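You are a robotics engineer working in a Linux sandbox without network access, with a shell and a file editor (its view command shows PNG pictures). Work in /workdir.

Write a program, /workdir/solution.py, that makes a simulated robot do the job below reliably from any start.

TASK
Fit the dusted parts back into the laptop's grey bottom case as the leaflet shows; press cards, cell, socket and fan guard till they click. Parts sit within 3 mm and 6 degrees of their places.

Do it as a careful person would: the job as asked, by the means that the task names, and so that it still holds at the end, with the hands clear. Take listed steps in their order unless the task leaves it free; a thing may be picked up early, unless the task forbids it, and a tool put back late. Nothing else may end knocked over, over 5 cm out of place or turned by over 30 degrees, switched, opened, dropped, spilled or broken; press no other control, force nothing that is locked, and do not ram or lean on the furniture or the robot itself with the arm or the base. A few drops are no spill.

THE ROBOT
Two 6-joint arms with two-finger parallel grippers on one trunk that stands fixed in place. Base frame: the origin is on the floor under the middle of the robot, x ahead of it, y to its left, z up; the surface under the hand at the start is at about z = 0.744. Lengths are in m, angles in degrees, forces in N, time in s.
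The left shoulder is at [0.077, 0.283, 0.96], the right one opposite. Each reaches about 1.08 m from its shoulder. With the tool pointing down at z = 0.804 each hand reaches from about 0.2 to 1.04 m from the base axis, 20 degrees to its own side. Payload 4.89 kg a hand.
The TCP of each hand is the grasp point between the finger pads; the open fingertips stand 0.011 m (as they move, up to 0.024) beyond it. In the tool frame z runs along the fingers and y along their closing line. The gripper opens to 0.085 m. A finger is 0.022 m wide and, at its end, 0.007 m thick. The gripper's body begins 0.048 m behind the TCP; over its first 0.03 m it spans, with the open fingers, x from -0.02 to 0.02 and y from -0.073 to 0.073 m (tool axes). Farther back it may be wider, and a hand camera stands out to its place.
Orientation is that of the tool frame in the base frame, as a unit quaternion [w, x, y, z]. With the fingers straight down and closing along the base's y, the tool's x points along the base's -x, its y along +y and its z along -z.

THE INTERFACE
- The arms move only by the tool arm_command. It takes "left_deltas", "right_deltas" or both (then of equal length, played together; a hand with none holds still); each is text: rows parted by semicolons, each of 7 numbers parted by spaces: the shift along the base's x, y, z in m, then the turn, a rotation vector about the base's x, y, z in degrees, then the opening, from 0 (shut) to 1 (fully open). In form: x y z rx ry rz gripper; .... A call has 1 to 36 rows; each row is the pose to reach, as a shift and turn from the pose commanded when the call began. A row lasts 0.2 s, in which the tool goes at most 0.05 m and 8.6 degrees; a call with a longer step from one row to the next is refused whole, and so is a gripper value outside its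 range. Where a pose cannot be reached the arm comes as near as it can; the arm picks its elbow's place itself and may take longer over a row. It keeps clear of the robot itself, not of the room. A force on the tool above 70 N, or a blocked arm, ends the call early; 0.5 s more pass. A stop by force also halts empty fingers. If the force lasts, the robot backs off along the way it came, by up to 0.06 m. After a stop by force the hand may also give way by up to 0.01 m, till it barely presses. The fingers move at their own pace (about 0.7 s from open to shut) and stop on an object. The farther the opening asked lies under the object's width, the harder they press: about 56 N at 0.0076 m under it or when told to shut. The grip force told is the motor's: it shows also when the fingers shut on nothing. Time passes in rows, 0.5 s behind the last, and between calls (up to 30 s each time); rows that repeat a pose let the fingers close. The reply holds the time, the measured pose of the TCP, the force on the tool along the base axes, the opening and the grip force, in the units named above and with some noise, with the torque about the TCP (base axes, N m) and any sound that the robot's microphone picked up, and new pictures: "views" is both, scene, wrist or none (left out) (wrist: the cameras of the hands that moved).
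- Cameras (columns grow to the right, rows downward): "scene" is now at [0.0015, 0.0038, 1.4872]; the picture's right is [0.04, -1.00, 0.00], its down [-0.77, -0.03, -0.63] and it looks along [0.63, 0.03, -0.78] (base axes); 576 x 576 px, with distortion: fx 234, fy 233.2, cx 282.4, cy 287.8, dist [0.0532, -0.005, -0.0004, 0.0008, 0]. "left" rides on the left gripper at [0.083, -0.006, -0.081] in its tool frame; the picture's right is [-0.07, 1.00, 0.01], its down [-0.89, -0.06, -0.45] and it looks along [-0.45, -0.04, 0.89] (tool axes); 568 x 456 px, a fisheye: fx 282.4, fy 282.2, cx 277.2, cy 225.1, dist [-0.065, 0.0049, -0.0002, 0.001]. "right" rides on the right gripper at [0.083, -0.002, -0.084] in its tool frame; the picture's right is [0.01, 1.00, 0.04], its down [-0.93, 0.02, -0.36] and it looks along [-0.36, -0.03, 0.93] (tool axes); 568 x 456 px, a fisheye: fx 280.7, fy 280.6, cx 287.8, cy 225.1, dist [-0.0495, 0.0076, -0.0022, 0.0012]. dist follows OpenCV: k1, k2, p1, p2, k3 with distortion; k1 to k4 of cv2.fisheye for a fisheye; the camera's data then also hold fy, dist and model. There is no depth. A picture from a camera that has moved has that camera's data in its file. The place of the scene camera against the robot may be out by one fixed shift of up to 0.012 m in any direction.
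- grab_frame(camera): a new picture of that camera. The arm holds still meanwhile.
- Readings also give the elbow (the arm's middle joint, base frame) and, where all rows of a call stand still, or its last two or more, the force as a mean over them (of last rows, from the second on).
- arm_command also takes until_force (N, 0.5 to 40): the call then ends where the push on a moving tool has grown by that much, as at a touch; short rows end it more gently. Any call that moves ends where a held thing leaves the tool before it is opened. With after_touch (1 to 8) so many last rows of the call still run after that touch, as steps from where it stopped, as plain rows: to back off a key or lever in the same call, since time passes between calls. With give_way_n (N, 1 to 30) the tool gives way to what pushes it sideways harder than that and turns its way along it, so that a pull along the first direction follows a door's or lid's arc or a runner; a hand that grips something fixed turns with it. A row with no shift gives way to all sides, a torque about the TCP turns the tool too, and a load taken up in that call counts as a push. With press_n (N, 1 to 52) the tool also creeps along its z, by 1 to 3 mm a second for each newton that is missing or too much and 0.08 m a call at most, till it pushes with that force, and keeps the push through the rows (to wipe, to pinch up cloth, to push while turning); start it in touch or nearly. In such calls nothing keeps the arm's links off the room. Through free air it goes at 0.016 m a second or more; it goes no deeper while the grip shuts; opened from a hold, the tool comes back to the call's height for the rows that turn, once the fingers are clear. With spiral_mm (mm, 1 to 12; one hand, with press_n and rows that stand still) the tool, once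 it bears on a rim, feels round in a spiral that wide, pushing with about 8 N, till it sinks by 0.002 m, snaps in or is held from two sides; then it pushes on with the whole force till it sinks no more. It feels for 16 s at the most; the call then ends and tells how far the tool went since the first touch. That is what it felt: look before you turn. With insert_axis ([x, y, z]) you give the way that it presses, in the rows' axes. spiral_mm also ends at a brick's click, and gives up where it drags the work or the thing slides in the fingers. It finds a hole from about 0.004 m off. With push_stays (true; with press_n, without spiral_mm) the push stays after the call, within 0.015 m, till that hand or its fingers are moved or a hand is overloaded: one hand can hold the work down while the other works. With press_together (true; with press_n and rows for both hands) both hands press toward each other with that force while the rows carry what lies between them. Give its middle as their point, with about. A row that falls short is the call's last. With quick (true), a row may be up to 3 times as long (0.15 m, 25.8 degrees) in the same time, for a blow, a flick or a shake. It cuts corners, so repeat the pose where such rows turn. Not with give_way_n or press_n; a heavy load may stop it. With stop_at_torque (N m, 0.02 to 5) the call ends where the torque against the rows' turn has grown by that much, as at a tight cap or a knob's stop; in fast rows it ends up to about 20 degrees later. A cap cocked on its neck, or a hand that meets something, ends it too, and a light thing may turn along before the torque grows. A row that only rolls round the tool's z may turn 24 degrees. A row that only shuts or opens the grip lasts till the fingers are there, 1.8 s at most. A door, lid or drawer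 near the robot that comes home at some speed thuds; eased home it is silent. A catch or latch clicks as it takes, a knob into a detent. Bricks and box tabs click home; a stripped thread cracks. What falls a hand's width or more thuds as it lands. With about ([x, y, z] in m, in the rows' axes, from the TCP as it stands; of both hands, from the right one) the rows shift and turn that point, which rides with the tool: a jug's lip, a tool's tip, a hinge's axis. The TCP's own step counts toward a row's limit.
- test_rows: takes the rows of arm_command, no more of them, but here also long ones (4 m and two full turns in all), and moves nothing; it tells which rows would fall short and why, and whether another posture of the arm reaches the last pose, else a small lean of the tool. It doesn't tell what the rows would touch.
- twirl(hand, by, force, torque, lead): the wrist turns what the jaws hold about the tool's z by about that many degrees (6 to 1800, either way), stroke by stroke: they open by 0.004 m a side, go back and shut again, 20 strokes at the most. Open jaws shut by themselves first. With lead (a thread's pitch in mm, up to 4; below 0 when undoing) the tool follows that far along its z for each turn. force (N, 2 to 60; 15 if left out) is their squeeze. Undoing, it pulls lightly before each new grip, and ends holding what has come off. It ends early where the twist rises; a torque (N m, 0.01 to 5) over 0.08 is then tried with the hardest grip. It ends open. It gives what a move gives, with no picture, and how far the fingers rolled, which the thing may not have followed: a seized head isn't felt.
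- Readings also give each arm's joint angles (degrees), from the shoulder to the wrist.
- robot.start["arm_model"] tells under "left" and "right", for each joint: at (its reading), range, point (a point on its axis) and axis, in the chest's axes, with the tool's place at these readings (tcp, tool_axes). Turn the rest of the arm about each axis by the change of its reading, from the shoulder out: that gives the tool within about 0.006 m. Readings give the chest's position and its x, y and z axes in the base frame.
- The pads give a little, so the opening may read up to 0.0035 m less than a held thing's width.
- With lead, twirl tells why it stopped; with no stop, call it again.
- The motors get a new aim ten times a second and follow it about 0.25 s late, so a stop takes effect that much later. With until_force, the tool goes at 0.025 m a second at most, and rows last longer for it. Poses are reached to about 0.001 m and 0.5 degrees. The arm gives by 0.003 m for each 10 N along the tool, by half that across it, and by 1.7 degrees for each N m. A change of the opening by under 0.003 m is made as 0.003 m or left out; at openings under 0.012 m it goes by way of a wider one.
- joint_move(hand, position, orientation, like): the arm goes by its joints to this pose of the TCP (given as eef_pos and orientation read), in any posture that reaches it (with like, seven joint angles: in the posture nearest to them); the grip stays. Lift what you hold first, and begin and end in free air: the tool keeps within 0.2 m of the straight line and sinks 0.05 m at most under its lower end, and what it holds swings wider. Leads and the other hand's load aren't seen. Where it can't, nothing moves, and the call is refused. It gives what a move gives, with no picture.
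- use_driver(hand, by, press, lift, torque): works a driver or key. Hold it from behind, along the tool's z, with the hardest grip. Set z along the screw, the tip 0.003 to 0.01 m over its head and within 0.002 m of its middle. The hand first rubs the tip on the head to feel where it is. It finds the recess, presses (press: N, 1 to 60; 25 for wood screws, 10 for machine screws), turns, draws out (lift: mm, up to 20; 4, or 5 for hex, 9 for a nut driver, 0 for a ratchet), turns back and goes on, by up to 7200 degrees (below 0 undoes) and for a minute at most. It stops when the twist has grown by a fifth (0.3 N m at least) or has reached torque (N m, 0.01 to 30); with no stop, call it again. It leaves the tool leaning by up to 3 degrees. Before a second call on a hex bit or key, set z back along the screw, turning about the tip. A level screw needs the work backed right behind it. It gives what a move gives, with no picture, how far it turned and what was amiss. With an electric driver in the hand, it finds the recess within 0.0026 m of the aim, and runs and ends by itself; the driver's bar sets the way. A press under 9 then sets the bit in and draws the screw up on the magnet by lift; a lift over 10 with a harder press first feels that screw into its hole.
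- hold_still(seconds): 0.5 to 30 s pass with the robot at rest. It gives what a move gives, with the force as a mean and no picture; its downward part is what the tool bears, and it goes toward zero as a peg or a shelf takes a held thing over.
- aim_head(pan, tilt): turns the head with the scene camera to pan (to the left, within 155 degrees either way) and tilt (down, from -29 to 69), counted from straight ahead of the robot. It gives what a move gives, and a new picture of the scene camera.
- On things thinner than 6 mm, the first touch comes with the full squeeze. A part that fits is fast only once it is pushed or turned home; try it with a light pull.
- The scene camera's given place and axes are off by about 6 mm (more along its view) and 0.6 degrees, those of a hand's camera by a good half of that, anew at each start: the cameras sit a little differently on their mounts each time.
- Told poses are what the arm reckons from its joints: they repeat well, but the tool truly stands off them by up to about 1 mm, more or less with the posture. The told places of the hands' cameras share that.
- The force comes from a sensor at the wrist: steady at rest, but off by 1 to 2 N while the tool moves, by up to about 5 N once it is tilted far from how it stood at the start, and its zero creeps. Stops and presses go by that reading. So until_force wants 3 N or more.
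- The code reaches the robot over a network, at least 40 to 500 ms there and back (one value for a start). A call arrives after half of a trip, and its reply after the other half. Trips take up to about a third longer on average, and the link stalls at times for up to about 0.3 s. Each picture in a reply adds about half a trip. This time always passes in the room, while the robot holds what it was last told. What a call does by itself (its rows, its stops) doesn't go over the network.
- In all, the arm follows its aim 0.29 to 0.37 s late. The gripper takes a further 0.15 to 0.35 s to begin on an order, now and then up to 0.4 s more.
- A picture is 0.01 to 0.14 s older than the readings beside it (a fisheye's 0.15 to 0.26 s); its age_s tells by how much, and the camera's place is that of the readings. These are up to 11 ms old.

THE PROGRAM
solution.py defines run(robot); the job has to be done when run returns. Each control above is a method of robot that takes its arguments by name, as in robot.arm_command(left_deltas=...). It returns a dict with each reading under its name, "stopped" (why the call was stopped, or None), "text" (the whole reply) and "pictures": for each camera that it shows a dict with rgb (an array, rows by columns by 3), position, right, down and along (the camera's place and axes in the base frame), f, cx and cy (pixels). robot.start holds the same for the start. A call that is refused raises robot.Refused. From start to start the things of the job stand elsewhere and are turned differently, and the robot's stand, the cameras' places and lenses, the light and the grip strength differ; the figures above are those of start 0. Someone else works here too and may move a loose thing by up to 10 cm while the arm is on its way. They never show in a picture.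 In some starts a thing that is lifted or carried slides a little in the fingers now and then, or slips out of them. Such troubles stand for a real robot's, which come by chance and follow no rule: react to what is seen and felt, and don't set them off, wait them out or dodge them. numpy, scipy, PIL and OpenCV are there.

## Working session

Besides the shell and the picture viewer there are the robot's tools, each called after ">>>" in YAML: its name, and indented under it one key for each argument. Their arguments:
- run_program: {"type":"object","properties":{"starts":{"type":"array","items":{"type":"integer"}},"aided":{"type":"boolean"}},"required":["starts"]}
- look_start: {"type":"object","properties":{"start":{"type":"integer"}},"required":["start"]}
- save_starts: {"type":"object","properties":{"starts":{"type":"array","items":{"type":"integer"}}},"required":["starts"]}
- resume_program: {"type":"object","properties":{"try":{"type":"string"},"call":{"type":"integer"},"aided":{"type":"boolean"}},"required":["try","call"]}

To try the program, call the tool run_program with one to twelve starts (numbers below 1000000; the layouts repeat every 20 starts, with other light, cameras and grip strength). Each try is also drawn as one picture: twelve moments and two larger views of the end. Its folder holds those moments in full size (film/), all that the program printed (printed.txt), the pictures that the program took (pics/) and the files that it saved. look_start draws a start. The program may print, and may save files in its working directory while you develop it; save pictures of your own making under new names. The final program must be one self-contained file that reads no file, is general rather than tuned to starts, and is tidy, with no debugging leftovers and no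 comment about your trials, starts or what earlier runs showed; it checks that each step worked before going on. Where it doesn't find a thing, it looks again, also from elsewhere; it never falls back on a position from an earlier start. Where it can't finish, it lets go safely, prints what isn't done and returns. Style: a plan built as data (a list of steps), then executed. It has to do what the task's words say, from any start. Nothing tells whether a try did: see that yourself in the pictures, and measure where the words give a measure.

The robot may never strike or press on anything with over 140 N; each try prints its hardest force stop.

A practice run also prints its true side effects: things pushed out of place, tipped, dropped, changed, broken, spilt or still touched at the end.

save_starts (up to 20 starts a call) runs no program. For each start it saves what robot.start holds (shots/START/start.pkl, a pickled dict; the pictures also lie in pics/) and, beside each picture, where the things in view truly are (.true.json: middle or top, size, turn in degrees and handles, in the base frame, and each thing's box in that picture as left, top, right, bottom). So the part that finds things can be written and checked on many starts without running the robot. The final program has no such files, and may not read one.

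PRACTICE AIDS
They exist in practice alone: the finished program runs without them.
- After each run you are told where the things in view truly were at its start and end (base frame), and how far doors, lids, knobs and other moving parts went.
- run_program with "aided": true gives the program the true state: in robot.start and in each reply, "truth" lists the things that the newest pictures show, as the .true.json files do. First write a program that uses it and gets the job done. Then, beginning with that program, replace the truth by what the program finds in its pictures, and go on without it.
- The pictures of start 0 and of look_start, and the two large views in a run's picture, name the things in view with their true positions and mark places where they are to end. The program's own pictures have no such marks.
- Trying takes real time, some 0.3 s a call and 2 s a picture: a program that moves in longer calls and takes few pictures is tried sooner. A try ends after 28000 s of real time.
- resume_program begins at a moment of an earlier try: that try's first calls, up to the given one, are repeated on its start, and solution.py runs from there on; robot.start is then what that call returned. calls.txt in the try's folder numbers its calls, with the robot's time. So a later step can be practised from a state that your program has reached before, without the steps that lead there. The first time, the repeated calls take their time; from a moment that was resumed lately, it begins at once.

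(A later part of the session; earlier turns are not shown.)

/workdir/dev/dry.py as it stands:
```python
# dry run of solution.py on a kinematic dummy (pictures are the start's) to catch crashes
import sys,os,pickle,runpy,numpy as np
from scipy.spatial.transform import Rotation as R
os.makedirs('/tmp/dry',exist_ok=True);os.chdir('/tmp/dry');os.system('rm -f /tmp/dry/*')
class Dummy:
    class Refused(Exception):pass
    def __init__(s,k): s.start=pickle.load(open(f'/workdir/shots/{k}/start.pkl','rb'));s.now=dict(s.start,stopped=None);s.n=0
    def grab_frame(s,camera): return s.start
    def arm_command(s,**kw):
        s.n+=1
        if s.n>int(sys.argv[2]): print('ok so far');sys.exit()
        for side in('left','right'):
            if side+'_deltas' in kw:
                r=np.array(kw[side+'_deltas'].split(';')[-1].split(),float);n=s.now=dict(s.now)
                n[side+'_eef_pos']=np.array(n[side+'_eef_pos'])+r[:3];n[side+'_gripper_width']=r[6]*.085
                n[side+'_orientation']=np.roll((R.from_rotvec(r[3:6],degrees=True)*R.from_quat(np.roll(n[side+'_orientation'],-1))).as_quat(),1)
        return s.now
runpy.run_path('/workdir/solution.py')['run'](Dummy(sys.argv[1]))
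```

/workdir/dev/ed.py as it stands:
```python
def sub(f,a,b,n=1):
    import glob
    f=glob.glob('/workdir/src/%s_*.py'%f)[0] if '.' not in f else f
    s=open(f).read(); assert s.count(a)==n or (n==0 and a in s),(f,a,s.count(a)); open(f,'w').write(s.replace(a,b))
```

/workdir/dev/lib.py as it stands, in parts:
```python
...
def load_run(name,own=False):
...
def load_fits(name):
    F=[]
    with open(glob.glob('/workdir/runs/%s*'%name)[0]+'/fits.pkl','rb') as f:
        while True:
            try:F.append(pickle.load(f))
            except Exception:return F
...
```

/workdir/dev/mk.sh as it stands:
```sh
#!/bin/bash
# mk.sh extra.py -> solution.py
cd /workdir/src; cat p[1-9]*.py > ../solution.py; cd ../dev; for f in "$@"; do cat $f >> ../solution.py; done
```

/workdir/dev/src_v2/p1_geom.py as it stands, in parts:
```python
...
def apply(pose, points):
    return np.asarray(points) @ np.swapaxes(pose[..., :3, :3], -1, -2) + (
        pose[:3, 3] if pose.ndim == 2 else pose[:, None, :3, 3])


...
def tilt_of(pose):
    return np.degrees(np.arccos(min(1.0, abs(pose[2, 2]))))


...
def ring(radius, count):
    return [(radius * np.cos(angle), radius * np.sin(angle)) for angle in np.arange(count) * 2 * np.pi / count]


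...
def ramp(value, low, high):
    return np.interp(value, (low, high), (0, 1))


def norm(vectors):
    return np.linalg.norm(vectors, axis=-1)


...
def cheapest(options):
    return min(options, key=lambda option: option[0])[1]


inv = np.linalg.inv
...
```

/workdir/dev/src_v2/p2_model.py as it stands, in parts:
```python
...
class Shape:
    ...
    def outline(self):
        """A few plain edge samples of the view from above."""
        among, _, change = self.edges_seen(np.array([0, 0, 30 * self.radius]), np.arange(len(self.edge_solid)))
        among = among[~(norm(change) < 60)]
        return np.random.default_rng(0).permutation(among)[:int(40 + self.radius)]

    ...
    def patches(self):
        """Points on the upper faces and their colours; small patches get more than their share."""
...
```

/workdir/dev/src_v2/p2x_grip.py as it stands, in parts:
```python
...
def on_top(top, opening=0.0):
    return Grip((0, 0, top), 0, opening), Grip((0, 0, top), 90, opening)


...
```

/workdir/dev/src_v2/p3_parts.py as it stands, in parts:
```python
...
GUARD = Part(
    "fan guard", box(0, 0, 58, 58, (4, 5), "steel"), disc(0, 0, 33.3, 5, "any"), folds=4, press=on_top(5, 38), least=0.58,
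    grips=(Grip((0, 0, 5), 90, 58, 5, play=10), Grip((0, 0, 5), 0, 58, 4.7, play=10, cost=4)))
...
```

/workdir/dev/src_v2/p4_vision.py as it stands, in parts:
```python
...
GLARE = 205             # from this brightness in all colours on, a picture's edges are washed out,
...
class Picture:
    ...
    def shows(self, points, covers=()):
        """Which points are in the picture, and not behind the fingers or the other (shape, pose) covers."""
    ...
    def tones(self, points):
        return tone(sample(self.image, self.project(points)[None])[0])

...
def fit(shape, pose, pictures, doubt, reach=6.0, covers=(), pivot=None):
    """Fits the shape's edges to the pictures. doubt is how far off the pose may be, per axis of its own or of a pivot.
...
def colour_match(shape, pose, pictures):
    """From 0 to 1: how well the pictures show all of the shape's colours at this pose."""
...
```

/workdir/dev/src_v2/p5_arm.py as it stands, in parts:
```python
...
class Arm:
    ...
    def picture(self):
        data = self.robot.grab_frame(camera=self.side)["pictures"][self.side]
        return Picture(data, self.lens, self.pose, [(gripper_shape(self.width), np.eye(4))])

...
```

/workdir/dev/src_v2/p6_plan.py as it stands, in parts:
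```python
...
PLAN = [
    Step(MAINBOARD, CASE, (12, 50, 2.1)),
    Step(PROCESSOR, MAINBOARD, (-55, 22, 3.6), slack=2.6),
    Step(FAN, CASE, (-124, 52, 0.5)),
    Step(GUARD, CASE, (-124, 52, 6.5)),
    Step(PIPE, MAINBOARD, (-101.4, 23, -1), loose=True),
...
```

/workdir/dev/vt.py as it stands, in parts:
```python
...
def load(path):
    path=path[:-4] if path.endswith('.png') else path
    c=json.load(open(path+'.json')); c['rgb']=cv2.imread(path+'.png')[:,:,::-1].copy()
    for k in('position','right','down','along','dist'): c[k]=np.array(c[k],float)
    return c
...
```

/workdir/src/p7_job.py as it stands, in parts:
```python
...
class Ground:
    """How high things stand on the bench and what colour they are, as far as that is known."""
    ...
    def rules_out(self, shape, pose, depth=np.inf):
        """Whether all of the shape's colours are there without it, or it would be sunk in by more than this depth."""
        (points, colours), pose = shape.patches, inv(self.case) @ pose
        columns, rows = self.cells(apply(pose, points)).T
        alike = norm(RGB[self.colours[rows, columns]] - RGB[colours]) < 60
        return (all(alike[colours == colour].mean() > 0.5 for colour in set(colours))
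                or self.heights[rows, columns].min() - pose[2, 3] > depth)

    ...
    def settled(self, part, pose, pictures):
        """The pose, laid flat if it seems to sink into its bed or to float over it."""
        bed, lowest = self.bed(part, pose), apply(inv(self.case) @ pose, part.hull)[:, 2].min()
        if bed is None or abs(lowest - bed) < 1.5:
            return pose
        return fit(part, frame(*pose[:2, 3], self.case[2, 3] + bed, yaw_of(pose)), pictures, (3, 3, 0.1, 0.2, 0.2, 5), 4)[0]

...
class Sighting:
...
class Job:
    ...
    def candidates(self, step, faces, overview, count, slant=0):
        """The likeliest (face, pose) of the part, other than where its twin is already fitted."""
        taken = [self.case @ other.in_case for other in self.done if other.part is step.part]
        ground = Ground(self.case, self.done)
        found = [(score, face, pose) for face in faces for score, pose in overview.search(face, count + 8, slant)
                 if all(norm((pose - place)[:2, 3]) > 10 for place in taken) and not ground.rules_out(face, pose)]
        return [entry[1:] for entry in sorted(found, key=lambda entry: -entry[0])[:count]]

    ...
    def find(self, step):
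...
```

View /workdir/v/a.png

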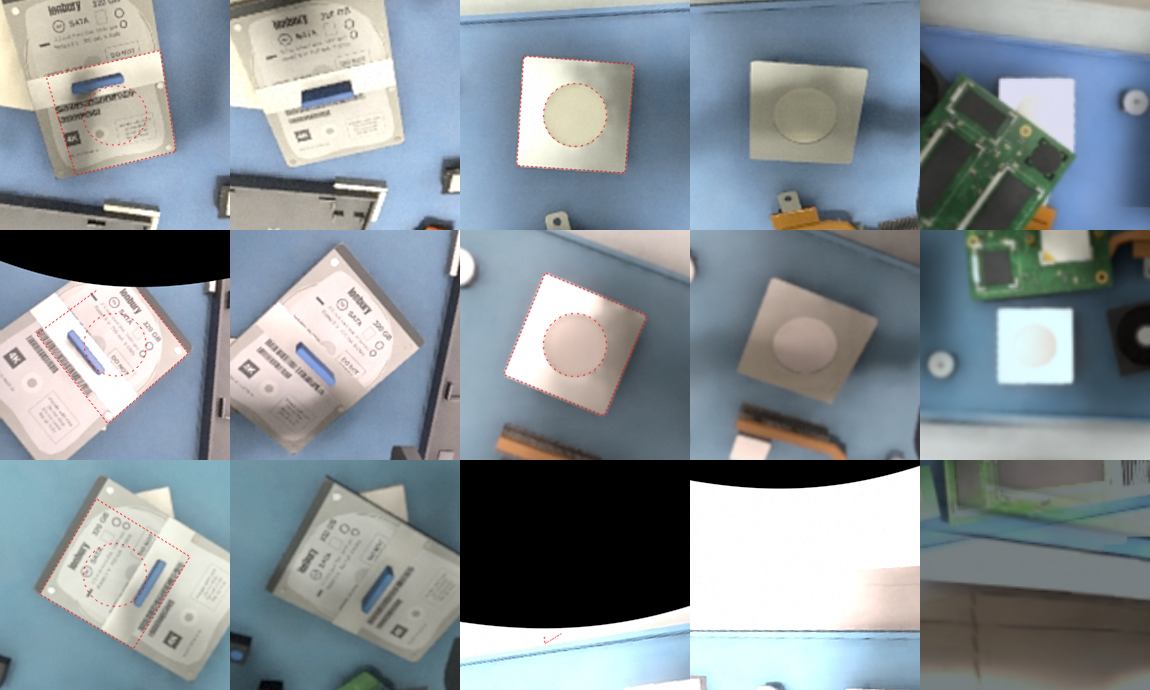

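```bash
cd /workdir/dev; python - <<'E'
from ed import sub
sub('p4','''    seen = (profile / picture.lens.gain)[:, abs(steps) < 2].min((1, 2)) < GLARE
    return np.where(peak > 0, place, 0)[seen], strength[seen], np.c_[shift, np.radians(np.cross(points, shift))][seen]
''','''    washed_out = (profile / picture.lens.gain)[:, abs(steps) < 2].min((1, 2)) > GLARE
    return np.where(peak > 0, place, 0), strength, np.c_[shift, np.radians(np.cross(points, shift))], washed_out
''')
sub('p4','np.zeros((0, 6))\n','np.zeros((0, 6)), np.zeros(0)\n')
sub('p4','''    Gives their distances and strengths, and how each distance answers to a nudge of the pose.''','''    Gives their distances and strengths, how each distance answers to a nudge of the pose, and which lie in glare.''')
sub('p4','place, strength, answer = (np.vstack(column)','place, strength, answer, washed_out = (np.concatenate(column)')
sub('p4','float(agreement.max(1).mean())','float(np.maximum(agreement.max(1), 0.35 * washed_out).mean())')
sub('p3','''def shows_ends(''','''def roughness(pose, pictures):
    """How much print or pattern shows on the fan guard's plate, which has none."""
    points = apply(pose, np.insert(np.vstack([ring(radius, 64) for radius in (20, 23, 26)]), 2, 5, 1))
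    return min(norm(np.diff(picture.tones(points), 2, axis=0)).mean() for picture in pictures)


def shows_ends(''')
sub('p7','''    in_view: bool  ''','''    margin: float           # by how much its score passed
    in_view: bool  ''')
sub('p7','''        """The likeliest (face, pose) of the part, other''','''        """The likeliest (score, face, pose) of the part, other''')
sub('p7','''        return [entry[1:] for entry in sorted(found, key=lambda entry: -entry[0])[:count]]''','''        return sorted(found, key=lambda entry: -entry[0])[:count]''')
sub('p7','for face, rough in (entry','for _, face, rough in (entry')
sub('p7','''                    best, sighting = margin, Sighting(face, ground.settled(face, pose, pictures), pictures[0], edges, in_view)''','''                    pose = ground.settled(face, pose, pictures)
                    best, sighting = margin, Sighting(face, pose, pictures[0], edges, margin, in_view)''')
sub('p7','''        upright, every = [step.part], [step.part, *step.part.fallen]
''','''        def likeliest(faces, overview, count):
            found = self.candidates(step, faces, overview, 12)
            for _ in found[:count]:
                tried.append(cheapest((-score * 0.75 ** sum(norm((pose - place)[:2, 3]) < 45 for place in tried), pose)
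                                      for score, _, pose in found))
                yield faces, tried[-1]

        upright, every, tried = [step.part], [step.part, *step.part.fallen], []
''')
sub('p7','((every, pose) for _, pose in self.candidates(step, every, nearby, 3))','likeliest(every, nearby, 3)')
sub('p7','''            faces = faces if self.last_seen is None else every
            yield from ((faces, pose) for _, pose in self.candidates(step, faces, bench, count))
''','''            yield from likeliest(faces if self.last_seen is None else every, bench, count)
''')
sub('p7','''    def find(self, step):
''','''    def find(self, step):
        """The first clear sighting of the part. A doubtful one has to be the best of a few more looks."""
        found, patience = [], 6
''')
sub('p7','''                self.last_seen = sighting.pose
                return sighting
        return None
''','''                found.append(sighting)
            patience -= bool(found)
            if found and (found[-1].margin > 0.06 or not patience):
                break
        return max(found, key=lambda sighting: sighting.margin, default=None)
''')
sub('p7','''        upright = sighting.part is step.part
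''','''        self.last_seen, upright = sighting.pose, sighting.part is step.part
''')
E
cat > t54.py <<'E'
from lib import *
from multiprocessing import Pool
def one(d):
    run=d.split('/')[-1];P=load_run(run);F=load_fits(run);case=pickle.load(open(d+'/state_p.pkl','rb'))['case'];o=[];seen=set()
    for who,name,ps,sc in F:
        if name=='fan guard' and who=='measure' and sc>.42:
            pics=[P[n] for n,_ in ps];T=pics[0].pose@ps[0][1];L=(inv(case)@T)[:3,3];key=(ps[0][0],*np.round(L[:2]/8))
            if key in seen or not all(p.shows(apply(T,GUARD.patches[0])).mean()>.45 for p in pics) or Ground(case,PLAN[:3]).rules_out(GUARD,T,3.5): continue
            seen.add(key);e=fit(GUARD,T,pics,(1,1,1,1,1,1),3)[1]
            o.append((roughness(T,pics),e*colour_match(GUARD,T,pics)**.5,run[-4:],ps[0][0],*np.round(L).astype(int)))
    return o
with Pool(8) as p: R=sum(p.map(one,sorted(glob.glob('/workdir/runs/053*')+glob.glob('/workdir/runs/050*')+glob.glob('/workdir/runs/061*'))),[])
R.sort();print(len(R))
print(' | '.join('%.3f %.2f (%d,%d)'%(r[0],r[1],r[4],r[5]) for r in R[:62]))
E
python t54.py
```

```text
288
0.004 0.72 (-273,-156) | 0.005 0.70 (-275,-156) | 0.006 0.61 (-272,-156) | 0.008 0.56 (-275,-156) | 0.009 0.79 (-272,-153) | 0.009 0.80 (-274,-155) | 0.009 0.83 (-205,14) | 0.009 0.69 (-275,-154) | 0.010 0.73 (-241,-77) | 0.010 0.82 (-230,-113) | 0.010 0.79 (-276,-154) | 0.010 0.78 (-277,-154) | 0.010 0.83 (-277,-156) | 0.010 0.76 (-214,-105) | 0.010 0.70 (-275,-154) | 0.011 0.83 (-272,-155) | 0.011 0.59 (-275,-154) | 0.012 0.86 (-277,-156) | 0.012 0.69 (-276,-156) | 0.012 0.73 (-275,-154) | 0.012 0.80 (-111,3) | 0.013 0.87 (-124,-10) | 0.013 0.84 (-127,-10) | 0.013 0.85 (-200,23) | 0.013 0.87 (-276,-157) | 0.013 0.84 (-273,-155) | 0.014 0.67 (-275,-154) |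 0.014 0.62 (-273,-156) | 0.015 0.66 (-263,-124) | 0.016 0.88 (-257,-137) | 0.016 0.63 (-272,-155) | 0.016 0.86 (-274,-153) | 0.016 0.84 (-274,-156) | 0.017 0.73 (-275,-154) | 0.017 0.71 (-269,-156) | 0.017 0.67 (-274,-153) | 0.019 0.75 (-275,-154) | 0.020 0.68 (-275,-154) | 0.020 0.72 (-274,-153) | 0.020 0.74 (-270,-155) | 0.021 0.71 (-276,-153) | 0.022 0.70 (-275,-154) | 0.022 0.87 (-192,44) | 0.022 0.81 (-107,6) | 0.023 0.74 (-276,-153) | 0.023 0.65 (-273,-156) | 0.023 0.87 (-276,-152) | 0.026 0.66 (-272,-155) | 0.026 0.76 (-273,-156) | 0.035 0.69 (-274,-154) | 0.051 0.43 (227,-36) | 0.052 0.41 (248,-26) | 0.054 0.40 (249,-26) | 0.058 0.38 (249,-26) | 0.060 0.42 (249,-27) | 0.063 0.40 (249,-27) | 0.064 0.41 (249,-26) | 0.066 0.44 (249,-26) | 0.067 0.39 (249,-27) | 0.068 0.40 (249,-27) | 0.070 0.48 (221,-70) | 0.071 0.38 (249,-27)
```

```bash
cd /workdir/dev; python - <<'E'
from ed import sub
sub('p3','''def roughness(pose, pictures):
    """How much print or pattern shows on the fan guard's plate, which has none."""''','''def looks_plain(pose, pictures):
    """How free of print the fan guard's plate is; a part of the disk's label has much the same outline."""''')
sub('p3','''    return min(norm(np.diff(picture.tones(points), 2, axis=0)).mean() for picture in pictures)
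''','''    roughness = min(norm(np.diff(picture.tones(points), 2, axis=0)).mean() for picture in pictures)
    return 1 - ramp(roughness, 0.035, 0.07) / 2
''')
sub('p3','''folds=4, press=on_top(5, 38), least=0.58,
''','''folds=4, press=on_top(5, 38),
    least=0.52, test=looks_plain,
''')
sub('p4','''    return level if level[1] > free[1] - 0.025 else free''','''    return level if level[1] > free[1] - 0.025 or shape.radius * np.radians(tilt_of(free[0])) < 1.2 else free''')
E
python lg.py 061 cell | grep -v == | cut -c1-170;python lg.py 039 cell | grep -v == | cut -c1-170
```

```text
cell : see#101 93/30 @[-198 -172 4] r w20 lean -12 stand3.9 pick#103(-0.1 0.0 -1.4) in_h#105(-0.3 -0.1 -0.6 r6,-0,-0) v1.4 chec#107(-1.1 4.5 1.7 r8,4,0) **it doesn't sit 
cell : see#130 45/45 see#132 51/51 see#142 81/47 r w20 lean -12 stand3.9 in_h#146(-0.1 0.2 -0.7 r9,-0,-0) v4.0 chec#148(0.3 -0.3 1.5 r3,0,0) snap@0/1 t=816
cell : see#142 81/33 r w20 stand4.8 v4.4 chec#148(-0.3 0.0 1.1) snap@22/3 t=772
cell : see#86 85/49 @[-196 -172 3] tilt 6 r w20 stand4.8 v3.9 chec#92(1.4 1.4 -0.9 r0,5,-1)s19 see#92 15 **it isn't in its seat** see#94 84/77 @[81 86 7] tilt 13 r w20 le
cell : see#183 74/67 l w20 lean -24 stand3.2 pick#185(-0.0 -0.1 1.6) v2.9 seat#189(-0.9 -0.5 0.0) chec#189(0.0 0.3 1.1 r-3,1,-0) snap@12/2 t=1136
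cell : see#94 88/40 r w20 lean -12 stand3.9 in_h#98(0.0 0.3 -0.1 r3,1,0) v2.4 chec#100(-0.1 -0.2 1.0) snap@13/3 t=611
cell : see#92 82/42 l w20 lean -8 stand4.2 v3.2 chec#98(-0.1 -0.1 0.8 r-2,2,-1) snap@13/3 t=557
cell : see#90 65/55 l w20 lean -16 stand3.3 v3.7 chec#96(0.0 0.5 1.8 r-3,1,-0) snap@21/4 t=658
cell : see#88 80/41 r w20 stand4.8 v3.2 chec#94(0.0 0.1 1.3) snap@5/2 t=556
cell : see#90 74/41 l w20 lean 8 stand4.2 v3.9 chec#96(0.1 0.4 1.3 r1,3,0) snap@1/1 t=521
cell : see#92 89/47 r w20 lean -12 stand3.9 v2.6 chec#98(0.0 0.1 1.4 r2,1,-0) snap@21/2 t=650
cell : see#112 84/43 r w20 stand4.8 v4.1 chec#118(-0.2 -0.1 1.3) snap@20/4 t=706
cell : see#100 83/29 l w20 lean -16 stand3.2 in_h#104(0.1 1.5 0.7 r-2,0,0) v3.6 chec#106(0.0 -0.4 0.6 r-4,1,0) snap@20/1 t=612
cell : see#106 73/35 l w20 lean -16 stand3.2 in_h#110(0.3 0.5 0.6 r-3,0,0)s56 v2.9 chec#112(-0.3 0.1 0.8 r-4,1,0) snap@25/4 t=627
cell : see#102 82/27 l w20 lean -24 stand3.1 v2.2 chec#108(0.1 -0.1 1.5) snap@26/2 t=701
cell : see#92 73/31 r w20 stand4.7 v3.4 chec#98(0.3 -0.0 1.5 r-0,2,-0) snap@13/2 t=595
cell : see#88 79/36 l w20 lean -16 stand3.2 v3.2 chec#94(0.4 -0.0 0.8 r-3,-0,0) snap@33/4 t=594
cell : see#96 90/27 r w20 lean -12 stand3.9 in_h#100(-0.3 -0.2 -0.7 r6,-1,-0) v2.1 chec#102(0.2 -0.4 1.6 r3,-0,-0) snap@16/3 t=622
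cell : see#100 94/37 r w20 lean -12 stand3.9 v2.7 chec#106(-0.0 -0.3 1.3 r2,-0,-0) snap@38/4 t=681
cell : see#100 70/39 r w20 lean -8 stand4.2 in_h#104(-0.1 -0.2 0.4 r0,-3,-0) v4.0 chec#106(-0.3 -0.0 1.5) snap@35/2 t=693
cell : see#86 76/38 r w20 stand4.7 v-0.3 chec#92(-0.3 0.5 1.9 r-1,-2,0) snap@45/5 t=520
cell : see#90 94/37 l w20 lean -8 stand4.2 v3.4 chec#96(-0.3 -0.0 0.7 r-4,1,-0) snap@13/2 t=568
cell : see#88 80/38 r w20 stand4.7 v4.2 chec#94(0.6 -0.1 0.5) snap@22/3 t=601
cell : see#90 71/24 l w20 lean 8 stand4.2 in_h#94(0.7 -0.7 0.3 r1,3,1)s56 v0.0 chec#96(-0.3 0.3 0.6 r0,4,0) snap@16/2 t=600
```

```bash
cd /workdir/dev; ./mk.sh rec.py; python dry.py 2105 12 | tail -3; python -m pyflakes ../solution.py 2>&1 | head
```

```text
ok so far
python3.13: No module named pyflakes
```

>>> run_program:
  starts: [166,2042,2008,2043,2055,2070,2027,2081,2114,2116,2112,2117]

```text
start 166: the program ran to its end; ended at 1275 s after 676 calls; force stops 0; side effects: none; picture: runs/062_start166/film.png
truly, at the start (base frame, m): dusted mainboard middle [0.689, 0.214, 0.761], turned -83.0 degrees; laptop processor middle [0.671, 0.092, 0.751], turned 90.0 degrees; copper heat pipe middle [0.772, 0.215, 0.745], turned -85.0 degrees; laptop fan middle [0.771, 0.355, 0.746], turned -15.0 degrees; laptop battery middle [0.978, -0.301, 0.748], turned 92.0 degrees; laptop disk middle [0.872, -0.288, 0.755], turned -35.0 degrees; laptop speaker middle [0.764, -0.324, 0.747], turned -22.0 degrees; laptop speaker middle [0.794, -0.392, 0.747], turned -97.0 degrees; port board middle [0.868, -0.387, 0.754], turned 39.0 degrees; laptop memory card middle [0.684, 0.019, 0.751], turned 109.0 degrees; laptop memory card middle [0.689, -0.083, 0.751], turned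 -77.0 degrees; wireless card middle [0.705, -0.164, 0.751], turned -86.0 degrees; flash card middle [0.708, -0.219, 0.751], turned -86.0 degrees; charging socket middle [0.742, -0.359, 0.747], turned -97.0 degrees; blue work tray middle [0.817, -0.026, 0.744], turned -83.0 degrees; laptop bottom case middle [0.858, -0.021, 0.748], turned -83.0 degrees
truly, at the end (base frame, m): dusted mainboard middle [0.909, -0.026, 0.756], turned -83.0 degrees; laptop processor middle [0.925, 0.03, 0.754], turned -83.0 degrees; copper heat pipe middle [0.92, 0.078, 0.754], turned -84.0 degrees; laptop fan middle [0.896, 0.109, 0.751], turned -83.0 degrees; laptop battery middle [0.803, 0.026, 0.753], turned -83.0 degrees; laptop disk middle [0.822, -0.132, 0.756], turned -83.0 degrees; laptop speaker middle [0.774, -0.145, 0.752], turned -83.0 degrees; laptop speaker middle [0.749, 0.078, 0.752], turned -83.0 degrees; port board middle [0.911, -0.153, 0.753], turned -83.0 degrees; steel fan guard middle [0.896, 0.109, 0.755], turned -173.0 degrees; laptop memory card middle [0.944, -0.044, 0.754], turned -83.0 degrees; laptop memory card middle [0.888, -0.051, 0.754], turned -83.0 degrees; wireless card middle [0.869, 0.041, 0.754], turned -84.0 degrees; flash card middle [0.895, -0.108, 0.754], turned -83.0 degrees; clock cell middle [0.955, -0.1, 0.753], turned 107.0 degrees; charging socket middle [0.968, -0.15, 0.753], turned -83.0 degrees
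The wireless card: stopped in row 6 (left hand): the held thing left the tool; the commanded pose is now the measured one.
The disk: it didn't come up.

start 2042: the program ran to its end; ended at 1076 s after 554 calls; force stops 0; side effects: none; picture: runs/062_start2042/film.png
truly, at the start (base frame, m): dusted mainboard middle [0.777, 0.366, 0.76], turned -152.0 degrees; laptop processor middle [0.674, 0.169, 0.749], turned 109.0 degrees; copper heat pipe middle [0.77, 0.345, 0.746], turned -80.0 degrees; laptop fan middle [0.688, 0.41, 0.744], turned -140.0 degrees; laptop battery middle [0.935, -0.288, 0.745], turned 93.0 degrees; laptop disk middle [0.777, -0.211, 0.751], turned 112.0 degrees; laptop speaker middle [0.754, -0.354, 0.745], turned 126.0 degrees; laptop speaker middle [0.67, -0.26, 0.745], turned -35.0 degrees; port board middle [0.828, -0.349, 0.752], turned -8.0 degrees; steel fan guard middle [0.694, 0.308, 0.749], turned 82.0 degrees; laptop memory card middle [0.674, 0.096, 0.749], turned -75.0 degrees; laptop memory card middle [0.67, -0.007, 0.749], turned -125.0 degrees; wireless card middle [0.679, -0.088, 0.749], turned 78.0 degrees; flash card middle [0.674, -0.155, 0.749], turned -79.0 degrees; clock cell middle [0.673, 0.231, 0.749], turned 79.0 degrees; charging socket middle [0.701, -0.355, 0.745], turned -154.0 degrees
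truly, at the end (base frame, m): dusted mainboard middle [0.896, 0.02, 0.754], turned -90.0 degrees; laptop processor middle [0.919, 0.074, 0.752], turned -90.0 degrees; copper heat pipe middle [0.92, 0.122, 0.752], turned -90.0 degrees; laptop fan middle [0.9, 0.155, 0.749], turned -90.0 degrees; laptop battery middle [0.798, 0.086, 0.75], turned -90.0 degrees; laptop disk middle [0.797, -0.073, 0.754], turned -90.0 degrees; laptop speaker middle [0.748, -0.08, 0.75], turned 90.0 degrees; laptop speaker middle [0.75, 0.145, 0.75], turned -91.0 degrees; port board middle [0.882, -0.105, 0.751], turned -90.0 degrees; steel fan guard middle [0.9, 0.155, 0.753], turned -1.0 degrees; laptop memory card middle [0.928, -0.002, 0.751], turned -90.0 degrees; laptop memory card middle [0.872, -0.002, 0.751], turned -90.0 degrees; wireless card middle [0.864, 0.092, 0.751], turned -90.0 degrees; flash card middle [0.872, -0.059, 0.751], turned -90.0 degrees; clock cell middle [0.933, -0.059, 0.751], turned -166.0 degrees; blue plug middle [0.652, -0.567, 0.738], turned 35.0 degrees

start 2008: the program ran to its end; ended at 1060 s after 568 calls; force stops 0; side effects: none; picture: runs/062_start2008/film.png
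truly, at the start (base frame, m): dusted mainboard middle [0.793, 0.161, 0.758], turned -14.0 degrees; laptop processor middle [0.627, 0.051, 0.748], turned 70.0 degrees; copper heat pipe middle [0.751, 0.215, 0.744], turned 85.0 degrees; laptop fan middle [0.68, 0.268, 0.743], turned -111.0 degrees; laptop battery middle [0.841, -0.39, 0.744], turned 84.0 degrees; laptop disk middle [0.731, -0.336, 0.751], turned -48.0 degrees; laptop speaker middle [0.627, -0.404, 0.743], turned 164.0 degrees; laptop speaker middle [0.594, -0.452, 0.743], turned 12.0 degrees; port board middle [0.722, -0.462, 0.75], turned 115.0 degrees; steel fan guard middle [0.66, 0.182, 0.747], turned 82.0 degrees; laptop memory card middle [0.622, -0.023, 0.747], turned -109.0 degrees; laptop memory card middle [0.611, -0.124, 0.747], turned 87.0 degrees; wireless card middle [0.607, -0.21, 0.747], turned -87.0 degrees; flash card middle [0.605, -0.271, 0.747], turned -84.0 degrees; clock cell middle [0.635, 0.111, 0.747], turned 79.0 degrees; charging socket middle [0.559, -0.144, 0.738], turned 90.0 degrees
truly, at the end (base frame, m): dusted mainboard middle [0.837, -0.119, 0.752], turned -96.0 degrees; laptop processor middle [0.865, -0.066, 0.75], turned -96.0 degrees; copper heat pipe middle [0.87, -0.019, 0.75], turned -95.0 degrees; laptop fan middle [0.852, 0.016, 0.748], turned -95.0 degrees; laptop battery middle [0.745, -0.044, 0.749], turned -96.0 degrees; laptop disk middle [0.729, -0.202, 0.752], turned -95.0 degrees; laptop speaker middle [0.68, -0.205, 0.748], turned 85.0 degrees; laptop speaker middle [0.703, 0.019, 0.748], turned 85.0 degrees; port board middle [0.811, -0.243, 0.749], turned -95.0 degrees; steel fan guard middle [0.852, 0.016, 0.751], turned 84.0 degrees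; laptop memory card middle [0.867, -0.144, 0.75], turned -96.0 degrees; laptop memory card middle [0.811, -0.138, 0.75], turned -95.0 degrees; wireless card middle [0.813, -0.044, 0.75], turned -95.0 degrees; flash card middle [0.806, -0.195, 0.75], turned -96.0 degrees; clock cell middle [0.866, -0.201, 0.749], turned 82.0 degrees; charging socket middle [0.868, -0.252, 0.749], turned -96.0 degrees

start 2043: the program ran to its end; ended at 1089 s after 593 calls; force stops 0; side effects: none; picture: runs/062_start2043/film.png
truly, at the start (base frame, m): dusted mainboard middle [0.764, 0.004, 0.767], turned 84.0 degrees; laptop processor middle [0.655, -0.051, 0.756], turned -105.0 degrees; copper heat pipe middle [0.773, 0.12, 0.753], turned -90.0 degrees; laptop fan middle [0.701, 0.191, 0.751], turned -85.0 degrees; laptop battery middle [0.875, -0.517, 0.752], turned 85.0 degrees; laptop disk middle [0.792, -0.472, 0.76], turned 89.0 degrees; laptop speaker middle [0.709, -0.419, 0.752], turned 127.0 degrees; laptop speaker middle [0.676, -0.563, 0.752], turned 3.0 degrees; port board middle [0.766, -0.592, 0.758], turned 25.0 degrees; steel fan guard middle [0.687, 0.077, 0.756], turned 79.0 degrees; laptop memory card middle [0.658, -0.137, 0.756], turned 119.0 degrees; laptop memory card middle [0.654, -0.236, 0.756], turned 78.0 degrees; wireless card middle [0.642, -0.311, 0.756], turned -85.0 degrees; flash card middle [0.639, -0.377, 0.756], turned -75.0 degrees; clock cell middle [0.664, 0.008, 0.756], turned 82.0 degrees; charging socket middle [0.648, -0.531, 0.752], turned 94.0 degrees
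truly, at the end (base frame, m): dusted mainboard middle [0.872, -0.221, 0.761], turned -93.0 degrees; laptop processor middle [0.897, -0.167, 0.759], turned -94.0 degrees; copper heat pipe middle [0.901, -0.12, 0.759], turned -92.0 degrees; laptop fan middle [0.884, -0.084, 0.756], turned -94.0 degrees; laptop battery middle [0.778, -0.148, 0.757], turned -94.0 degrees; laptop disk middle [0.767, -0.307, 0.761], turned -94.0 degrees; laptop speaker middle [0.734, -0.087, 0.757], turned -94.0 degrees; laptop speaker middle [0.717, -0.311, 0.757], turned 86.0 degrees; port board middle [0.85, -0.344, 0.758], turned -94.0 degrees; steel fan guard middle [0.884, -0.084, 0.76], turned 86.0 degrees; laptop memory card middle [0.903, -0.245, 0.758], turned -93.0 degrees; laptop memory card middle [0.847, -0.241, 0.758], turned -94.0 degrees; wireless card middle [0.844, -0.147, 0.758], turned -93.0 degrees; flash card middle [0.843, -0.298, 0.758], turned -94.0 degrees; clock cell middle [0.904, -0.302, 0.758], turned 82.0 degrees; charging socket middle [0.906, -0.352, 0.757], turned -94.0 degrees
The heat pipe: it didn't come up.
The disk: it didn't come up.

start 2055: the program ran to its end; ended at 1080 s after 546 calls; force stops 0; side effects: none; picture: runs/062_start2055/film.png
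truly, at the start (base frame, m): dusted mainboard middle [0.853, 0.365, 0.766], turned 175.0 degrees; laptop processor middle [0.623, 0.178, 0.756], turned -89.0 degrees; copper heat pipe middle [0.709, 0.365, 0.753], turned -84.0 degrees; laptop fan middle [0.628, 0.419, 0.751], turned 52.0 degrees; laptop battery middle [0.897, -0.24, 0.753], turned 102.0 degrees; laptop disk middle [0.796, -0.207, 0.76], turned 109.0 degrees; laptop speaker middle [0.663, -0.196, 0.752], turned 12.0 degrees; laptop speaker middle [0.733, -0.244, 0.752], turned -50.0 degrees; port board middle [0.818, -0.323, 0.759], turned 73.0 degrees; steel fan guard middle [0.625, 0.319, 0.756], turned 103.0 degrees; laptop memory card middle [0.629, 0.096, 0.756], turned -89.0 degrees; laptop memory card middle [0.639, 0.0, 0.756], turned -89.0 degrees; wireless card middle [0.655, -0.072, 0.756], turned -99.0 degrees; flash card middle [0.657, -0.136, 0.756], turned -61.0 degrees; clock cell middle [0.619, 0.242, 0.756], turned 84.0 degrees; charging socket middle [0.678, -0.277, 0.752], turned 28.0 degrees
truly, at the end (base frame, m): dusted mainboard middle [0.86, 0.055, 0.761], turned -84.0 degrees; laptop processor middle [0.876, 0.112, 0.759], turned -84.0 degrees; copper heat pipe middle [0.872, 0.159, 0.759], turned -83.0 degrees; laptop fan middle [0.847, 0.191, 0.756], turned -84.0 degrees; laptop battery middle [0.755, 0.11, 0.758], turned -84.0 degrees; laptop disk middle [0.771, -0.048, 0.761], turned -84.0 degrees; laptop speaker middle [0.723, -0.061, 0.757], turned 96.0 degrees; laptop speaker middle [0.701, 0.163, 0.757], turned -84.0 degrees; port board middle [0.859, -0.071, 0.758], turned -84.0 degrees; steel fan guard middle [0.847, 0.191, 0.76], turned 97.0 degrees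; laptop memory card middle [0.894, 0.036, 0.759], turned -84.0 degrees; laptop memory card middle [0.838, 0.03, 0.759], turned -84.0 degrees; wireless card middle [0.82, 0.123, 0.759], turned -84.0 degrees; flash card middle [0.844, -0.026, 0.759], turned -84.0 degrees; clock cell middle [0.905, -0.02, 0.758], turned -172.0 degrees; charging socket middle [0.916, -0.069, 0.757], turned -84.0 degrees

start 2070: the program ran to its end; ended at 949 s after 519 calls; force stops 0; side effects: none; picture: runs/062_start2070/film.png
truly, at the start (base frame, m): dusted mainboard middle [0.775, 0.26, 0.762], turned -145.0 degrees; laptop processor middle [0.61, 0.052, 0.751], turned -109.0 degrees; copper heat pipe middle [0.71, 0.232, 0.748], turned -97.0 degrees; laptop fan middle [0.622, 0.286, 0.746], turned -20.0 degrees; laptop battery middle [0.871, -0.36, 0.747], turned 93.0 degrees; laptop disk middle [0.752, -0.34, 0.754], turned 66.0 degrees; laptop speaker middle [0.671, -0.311, 0.746], turned -70.0 degrees; laptop speaker middle [0.634, -0.458, 0.746], turned -44.0 degrees; port board middle [0.774, -0.439, 0.754], turned -107.0 degrees; steel fan guard middle [0.622, 0.195, 0.75], turned -89.0 degrees; laptop memory card middle [0.611, -0.021, 0.75], turned 86.0 degrees; laptop memory card middle [0.613, -0.124, 0.75], turned -86.0 degrees; wireless card middle [0.613, -0.205, 0.75], turned -84.0 degrees; flash card middle [0.619, -0.26, 0.75], turned 93.0 degrees; clock cell middle [0.608, 0.119, 0.75], turned -63.0 degrees; charging socket middle [0.62, -0.371, 0.747], turned -173.0 degrees
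truly, at the end (base frame, m): dusted mainboard middle [0.833, -0.091, 0.755], turned -89.0 degrees; laptop processor middle [0.854, -0.035, 0.753], turned -89.0 degrees; copper heat pipe middle [0.855, 0.012, 0.754], turned -89.0 degrees; laptop fan middle [0.832, 0.046, 0.751], turned -89.0 degrees; laptop battery middle [0.733, -0.026, 0.752], turned -89.0 degrees; laptop disk middle [0.735, -0.184, 0.755], turned -89.0 degrees; laptop speaker middle [0.684, 0.031, 0.751], turned -89.0 degrees; laptop speaker middle [0.686, -0.192, 0.751], turned -89.0 degrees; port board middle [0.822, -0.216, 0.753], turned -89.0 degrees; steel fan guard middle [0.832, 0.046, 0.755], turned -89.0 degrees; laptop memory card middle [0.865, -0.112, 0.753], turned -89.0 degrees; laptop memory card middle [0.809, -0.113, 0.753], turned -90.0 degrees; wireless card middle [0.8, -0.019, 0.753], turned -88.0 degrees; flash card middle [0.811, -0.17, 0.753], turned -89.0 degrees; clock cell middle [0.872, -0.169, 0.753], turned -97.0 degrees; charging socket middle [0.878, -0.218, 0.752], turned -89.0 degrees

start 2027: the program ran to its end; ended at 975 s after 589 calls; force stops 0; side effects: none; picture: runs/062_start2027/film.png
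truly, at the start (base frame, m): dusted mainboard middle [0.82, 0.325, 0.775], turned 98.0 degrees; laptop processor middle [0.682, 0.122, 0.764], turned 76.0 degrees; laptop fan middle [0.695, 0.327, 0.759], turned -102.0 degrees; laptop battery middle [0.926, -0.313, 0.76], turned -84.0 degrees; laptop disk middle [0.811, -0.319, 0.768], turned -176.0 degrees; laptop speaker middle [0.715, -0.403, 0.76], turned -47.0 degrees; laptop speaker middle [0.677, -0.282, 0.76], turned 13.0 degrees; port board middle [0.805, -0.397, 0.767], turned 74.0 degrees; steel fan guard middle [0.699, 0.25, 0.764], turned -94.0 degrees; laptop memory card middle [0.676, 0.033, 0.764], turned 88.0 degrees; laptop memory card middle [0.68, -0.06, 0.764], turned -87.0 degrees; wireless card middle [0.67, -0.139, 0.764], turned -99.0 degrees; flash card middle [0.672, -0.209, 0.764], turned -67.0 degrees; clock cell middle [0.678, 0.178, 0.764], turned -79.0 degrees; charging socket middle [0.65, -0.365, 0.76], turned 130.0 degrees; blue plug middle [0.66, -0.521, 0.753], turned -38.0 degrees
truly, at the end (base frame, m): dusted mainboard middle [0.898, -0.039, 0.769], turned -91.0 degrees; copper heat pipe middle [0.923, 0.064, 0.767], turned -91.0 degrees; laptop fan middle [0.904, 0.096, 0.764], turned -91.0 degrees; laptop battery middle [0.8, 0.029, 0.765], turned -91.0 degrees; laptop disk middle [0.796, -0.13, 0.769], turned -92.0 degrees; laptop speaker middle [0.754, 0.088, 0.765], turned 89.0 degrees; laptop speaker middle [0.747, -0.137, 0.765], turned 89.0 degrees; port board middle [0.882, -0.164, 0.766], turned -92.0 degrees; steel fan guard middle [0.904, 0.096, 0.768], turned -91.0 degrees; laptop memory card middle [0.93, -0.061, 0.767], turned -91.0 degrees; laptop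 memory card middle [0.874, -0.061, 0.767], turned -91.0 degrees; wireless card middle [0.867, 0.034, 0.767], turned -91.0 degrees; flash card middle [0.873, -0.118, 0.767], turned -91.0 degrees; clock cell middle [0.934, -0.118, 0.766], turned 3.0 degrees; blue plug middle [0.66, -0.521, 0.753], turned -38.0 degrees; red plug middle [0.692, -0.573, 0.754], turned -1.0 degrees

start 2081: the program ran to its end; ended at 1105 s after 601 calls; force stops 0; side effects: none; picture: runs/062_start2081/film.png
truly, at the start (base frame, m): dusted mainboard middle [0.663, 0.25, 0.768], turned 126.0 degrees; laptop processor middle [0.582, 0.085, 0.757], turned -75.0 degrees; copper heat pipe middle [0.674, 0.262, 0.753], turned 90.0 degrees; laptop fan middle [0.602, 0.322, 0.752], turned -91.0 degrees; laptop battery middle [0.815, -0.349, 0.753], turned 85.0 degrees; laptop disk middle [0.731, -0.282, 0.761], turned -88.0 degrees; laptop speaker middle [0.596, -0.326, 0.753], turned -5.0 degrees; laptop speaker middle [0.57, -0.371, 0.753], turned -3.0 degrees; port board middle [0.717, -0.412, 0.76], turned -86.0 degrees; steel fan guard middle [0.598, 0.223, 0.757], turned -86.0 degrees; laptop memory card middle [0.583, 0.011, 0.757], turned 90.0 degrees; laptop memory card middle [0.574, -0.084, 0.757], turned 86.0 degrees; wireless card middle [0.576, -0.172, 0.757], turned -71.0 degrees; flash card middle [0.569, -0.231, 0.757], turned -88.0 degrees; clock cell middle [0.581, 0.152, 0.757], turned 90.0 degrees; charging socket middle [0.753, -0.489, 0.747], turned -2.0 degrees
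truly, at the end (base frame, m): dusted mainboard middle [0.799, -0.067, 0.762], turned -91.0 degrees; laptop processor middle [0.822, -0.012, 0.76], turned -91.0 degrees; copper heat pipe middle [0.823, 0.035, 0.76], turned -91.0 degrees; laptop fan middle [0.804, 0.069, 0.757], turned -91.0 degrees; laptop battery middle [0.701, 0.001, 0.758], turned -91.0 degrees; laptop disk middle [0.697, -0.158, 0.762], turned -91.0 degrees; laptop speaker middle [0.647, -0.164, 0.758], turned -91.0 degrees; laptop speaker middle [0.654, 0.061, 0.758], turned 89.0 degrees; port board middle [0.782, -0.191, 0.759], turned -91.0 degrees; steel fan guard middle [0.804, 0.069, 0.761], turned -91.0 degrees; laptop memory card middle [0.831, -0.089, 0.759], turned -90.0 degrees; laptop memory card middle [0.775, -0.089, 0.759], turned -91.0 degrees; wireless card middle [0.768, 0.006, 0.759], turned -91.0 degrees; flash card middle [0.774, -0.146, 0.759], turned -91.0 degrees; clock cell middle [0.835, -0.146, 0.759], turned 177.0 degrees; charging socket middle [0.839, -0.196, 0.758], turned -92.0 degrees
The fan: it has been moved.
The speaker: stopped in row 6 (right hand): the held thing left the tool; the commanded pose is now the measured one.

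start 2114: the program ran to its end; ended at 1026 s after 573 calls; force stops 0; side effects: none; picture: runs/062_start2114/film.png
truly, at the start (base frame, m): dusted mainboard middle [0.646, 0.353, 0.76], turned 71.0 degrees; laptop processor middle [0.624, 0.207, 0.749], turned 77.0 degrees; copper heat pipe middle [0.716, 0.384, 0.746], turned 92.0 degrees; laptop fan middle [0.63, 0.45, 0.744], turned -147.0 degrees; laptop battery middle [0.886, -0.201, 0.746], turned 92.0 degrees; laptop disk middle [0.775, -0.194, 0.753], turned 10.0 degrees; laptop speaker middle [0.639, -0.178, 0.745], turned 80.0 degrees; laptop speaker middle [0.676, -0.303, 0.745], turned 125.0 degrees; port board middle [0.791, -0.296, 0.752], turned -88.0 degrees; laptop memory card middle [0.625, 0.127, 0.749], turned -81.0 degrees; laptop memory card middle [0.625, 0.033, 0.749], turned 106.0 degrees; wireless card middle [0.63, -0.047, 0.749], turned -74.0 degrees; flash card middle [0.631, -0.12, 0.749], turned -78.0 degrees; clock cell middle [0.615, 0.268, 0.749], turned -68.0 degrees; charging socket middle [0.618, -0.277, 0.745], turned -41.0 degrees; blue plug middle [0.613, -0.464, 0.738], turned 30.0 degrees
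truly, at the end (base frame, m): dusted mainboard middle [0.846, 0.065, 0.754], turned -88.0 degrees; laptop processor middle [0.866, 0.121, 0.752], turned -88.0 degrees; copper heat pipe middle [0.864, 0.168, 0.752], turned -87.0 degrees; laptop fan middle [0.842, 0.2, 0.749], turned -88.0 degrees; laptop battery middle [0.745, 0.126, 0.751], turned -88.0 degrees; laptop disk middle [0.75, -0.032, 0.754], turned -88.0 degrees; laptop speaker middle [0.702, -0.041, 0.75], turned 92.0 degrees; laptop speaker middle [0.694, 0.183, 0.75], turned 93.0 degrees; port board middle [0.837, -0.06, 0.751], turned -87.0 degrees; steel fan guard middle [0.842, 0.2, 0.753], turned 92.0 degrees; laptop memory card middle [0.879, 0.044, 0.752], turned -88.0 degrees; laptop memory card middle [0.823, 0.042, 0.752], turned -87.0 degrees; wireless card middle [0.811, 0.135, 0.752], turned -87.0 degrees; flash card middle [0.825, -0.015, 0.752], turned -88.0 degrees; clock cell middle [0.886, -0.013, 0.751], turned -157.0 degrees; charging socket middle [0.894, -0.062, 0.751], turned -87.0 degrees

start 2116: the program ran to its end; ended at 1007 s after 572 calls; force stops 0; side effects: none; picture: runs/062_start2116/film.png
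truly, at the start (base frame, m): dusted mainboard middle [0.682, 0.264, 0.758], turned -84.0 degrees; laptop processor middle [0.619, 0.126, 0.747], turned 103.0 degrees; copper heat pipe middle [0.708, 0.319, 0.744], turned 89.0 degrees; laptop fan middle [0.621, 0.342, 0.742], turned -7.0 degrees; laptop battery middle [0.937, -0.282, 0.743], turned 93.0 degrees; laptop disk middle [0.815, -0.274, 0.75], turned 36.0 degrees; laptop speaker middle [0.686, -0.252, 0.742], turned -155.0 degrees; laptop speaker middle [0.707, -0.342, 0.742], turned 96.0 degrees; port board middle [0.848, -0.357, 0.749], turned -125.0 degrees; steel fan guard middle [0.63, 0.259, 0.746], turned -84.0 degrees; laptop memory card middle [0.635, 0.049, 0.746], turned 123.0 degrees; laptop memory card middle [0.643, -0.052, 0.746], turned -97.0 degrees; wireless card middle [0.659, -0.137, 0.746], turned 109.0 degrees; flash card middle [0.662, -0.199, 0.746], turned -82.0 degrees; clock cell middle [0.616, 0.189, 0.746], turned -85.0 degrees; charging socket middle [0.621, -0.292, 0.737], turned 145.0 degrees
truly, at the end (base frame, m): dusted mainboard middle [0.864, 0.001, 0.751], turned -83.0 degrees; laptop processor middle [0.879, 0.058, 0.749], turned -83.0 degrees; copper heat pipe middle [0.875, 0.105, 0.749], turned -83.0 degrees; laptop fan middle [0.85, 0.135, 0.747], turned -83.0 degrees; laptop battery middle [0.757, 0.054, 0.748], turned -83.0 degrees; laptop disk middle [0.776, -0.104, 0.751], turned -83.0 degrees; laptop speaker middle [0.728, -0.116, 0.747], turned -83.0 degrees; laptop speaker middle [0.703, 0.106, 0.747], turned 97.0 degrees; port board middle [0.865, -0.126, 0.748], turned -83.0 degrees; steel fan guard middle [0.85, 0.135, 0.75], turned -83.0 degrees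; laptop memory card middle [0.898, -0.017, 0.749], turned -83.0 degrees; laptop memory card middle [0.843, -0.024, 0.749], turned -83.0 degrees; wireless card middle [0.823, 0.069, 0.749], turned -83.0 degrees; flash card middle [0.85, -0.08, 0.749], turned -83.0 degrees; clock cell middle [0.91, -0.073, 0.748], turned 11.0 degrees; charging socket middle [0.922, -0.122, 0.748], turned -83.0 degrees

start 2112: the program ran to its end; ended at 1273 s after 609 calls; force stops 0; side effects: none; picture: runs/062_start2112/film.png
truly, at the start (base frame, m): dusted mainboard middle [0.616, 0.376, 0.762], turned 29.0 degrees; laptop processor middle [0.593, 0.2, 0.751], turned 84.0 degrees; copper heat pipe middle [0.676, 0.392, 0.748], turned 95.0 degrees; laptop fan middle [0.589, 0.42, 0.746], turned 35.0 degrees; laptop battery middle [0.881, -0.202, 0.747], turned 96.0 degrees; laptop disk middle [0.776, -0.204, 0.754], turned -72.0 degrees; laptop speaker middle [0.636, -0.301, 0.746], turned 178.0 degrees; laptop speaker middle [0.685, -0.218, 0.746], turned 176.0 degrees; port board middle [0.794, -0.296, 0.754], turned -85.0 degrees; steel fan guard middle [0.601, 0.334, 0.751], turned -85.0 degrees; laptop memory card middle [0.602, 0.122, 0.751], turned 102.0 degrees; laptop memory card middle [0.614, 0.015, 0.751], turned 74.0 degrees; wireless card middle [0.619, -0.057, 0.751], turned -63.0 degrees; flash card middle [0.631, -0.12, 0.751], turned -66.0 degrees; clock cell middle [0.591, 0.256, 0.751], turned 92.0 degrees; charging socket middle [0.691, -0.279, 0.747], turned 34.0 degrees
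truly, at the end (base frame, m): dusted mainboard middle [0.83, 0.067, 0.755], turned -84.0 degrees; laptop processor middle [0.848, 0.124, 0.754], turned -84.0 degrees; copper heat pipe middle [0.843, 0.171, 0.754], turned -85.0 degrees; laptop fan middle [0.819, 0.203, 0.751], turned -85.0 degrees; laptop battery middle [0.726, 0.124, 0.752], turned -85.0 degrees; laptop disk middle [0.74, -0.035, 0.755], turned -85.0 degrees; laptop speaker middle [0.673, 0.177, 0.751], turned 96.0 degrees; laptop speaker middle [0.692, -0.047, 0.751], turned 95.0 degrees; port board middle [0.828, -0.059, 0.753], turned -85.0 degrees; steel fan guard middle [0.819, 0.203, 0.755], turned -85.0 degrees; laptop memory card middle [0.864, 0.048, 0.753], turned -84.0 degrees; laptop memory card middle [0.809, 0.043, 0.753], turned -84.0 degrees; wireless card middle [0.791, 0.135, 0.753], turned -84.0 degrees; flash card middle [0.814, -0.014, 0.753], turned -85.0 degrees; clock cell middle [0.875, -0.008, 0.753], turned 10.0 degrees; charging socket middle [0.886, -0.057, 0.752], turned -85.0 degrees
The memory card: it didn't come up.
The battery: stopped in row 5 (right hand): the held thing left the tool; the commanded pose is now the measured one.

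start 2117: the program ran to its end; ended at 920 s after 522 calls; force stops 0; side effects: none; picture: runs/062_start2117/film.png
truly, at the start (base frame, m): dusted mainboard middle [0.768, 0.314, 0.774], turned 36.0 degrees; laptop processor middle [0.645, 0.128, 0.762], turned -80.0 degrees; copper heat pipe middle [0.756, 0.299, 0.759], turned -91.0 degrees; laptop fan middle [0.676, 0.372, 0.757], turned 15.0 degrees; laptop battery middle [0.881, -0.334, 0.759], turned 83.0 degrees; laptop disk middle [0.791, -0.251, 0.766], turned 13.0 degrees; laptop speaker middle [0.619, -0.349, 0.758], turned -92.0 degrees; laptop speaker middle [0.691, -0.268, 0.758], turned -99.0 degrees; port board middle [0.787, -0.384, 0.765], turned -91.0 degrees; steel fan guard middle [0.667, 0.268, 0.762], turned 91.0 degrees; laptop memory card middle [0.643, 0.052, 0.762], turned -94.0 degrees; laptop memory card middle [0.64, -0.046, 0.762], turned 90.0 degrees; wireless card middle [0.638, -0.125, 0.762], turned 78.0 degrees; flash card middle [0.641, -0.19, 0.762], turned -87.0 degrees; clock cell middle [0.648, 0.189, 0.762], turned 90.0 degrees; charging socket middle [0.665, -0.357, 0.758], turned 121.0 degrees
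truly, at the end (base frame, m): dusted mainboard middle [0.866, -0.028, 0.767], turned -91.0 degrees; laptop processor middle [0.889, 0.027, 0.765], turned -91.0 degrees; copper heat pipe middle [0.89, 0.074, 0.765], turned -91.0 degrees; laptop fan middle [0.871, 0.108, 0.762], turned -91.0 degrees; laptop battery middle [0.768, 0.041, 0.764], turned -91.0 degrees; laptop disk middle [0.763, -0.119, 0.767], turned -91.0 degrees; laptop speaker middle [0.722, 0.1, 0.763], turned -92.0 degrees; laptop speaker middle [0.714, -0.124, 0.763], turned -91.0 degrees; port board middle [0.849, -0.153, 0.764], turned -91.0 degrees; steel fan guard middle [0.871, 0.108, 0.766], turned 89.0 degrees; laptop memory card middle [0.897, -0.051, 0.765], turned -92.0 degrees; laptop memory card middle [0.841, -0.049, 0.765], turned -92.0 degrees; wireless card middle [0.836, 0.045, 0.765], turned -91.0 degrees; flash card middle [0.84, -0.106, 0.765], turned -92.0 degrees; clock cell middle [0.901, -0.108, 0.764], turned -135.0 degrees; blue plug middle [0.63, -0.497, 0.751], turned -5.0 degrees
The cell: stopped in row 9 (left hand): the held thing left the tool; the commanded pose is now the measured one.
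```

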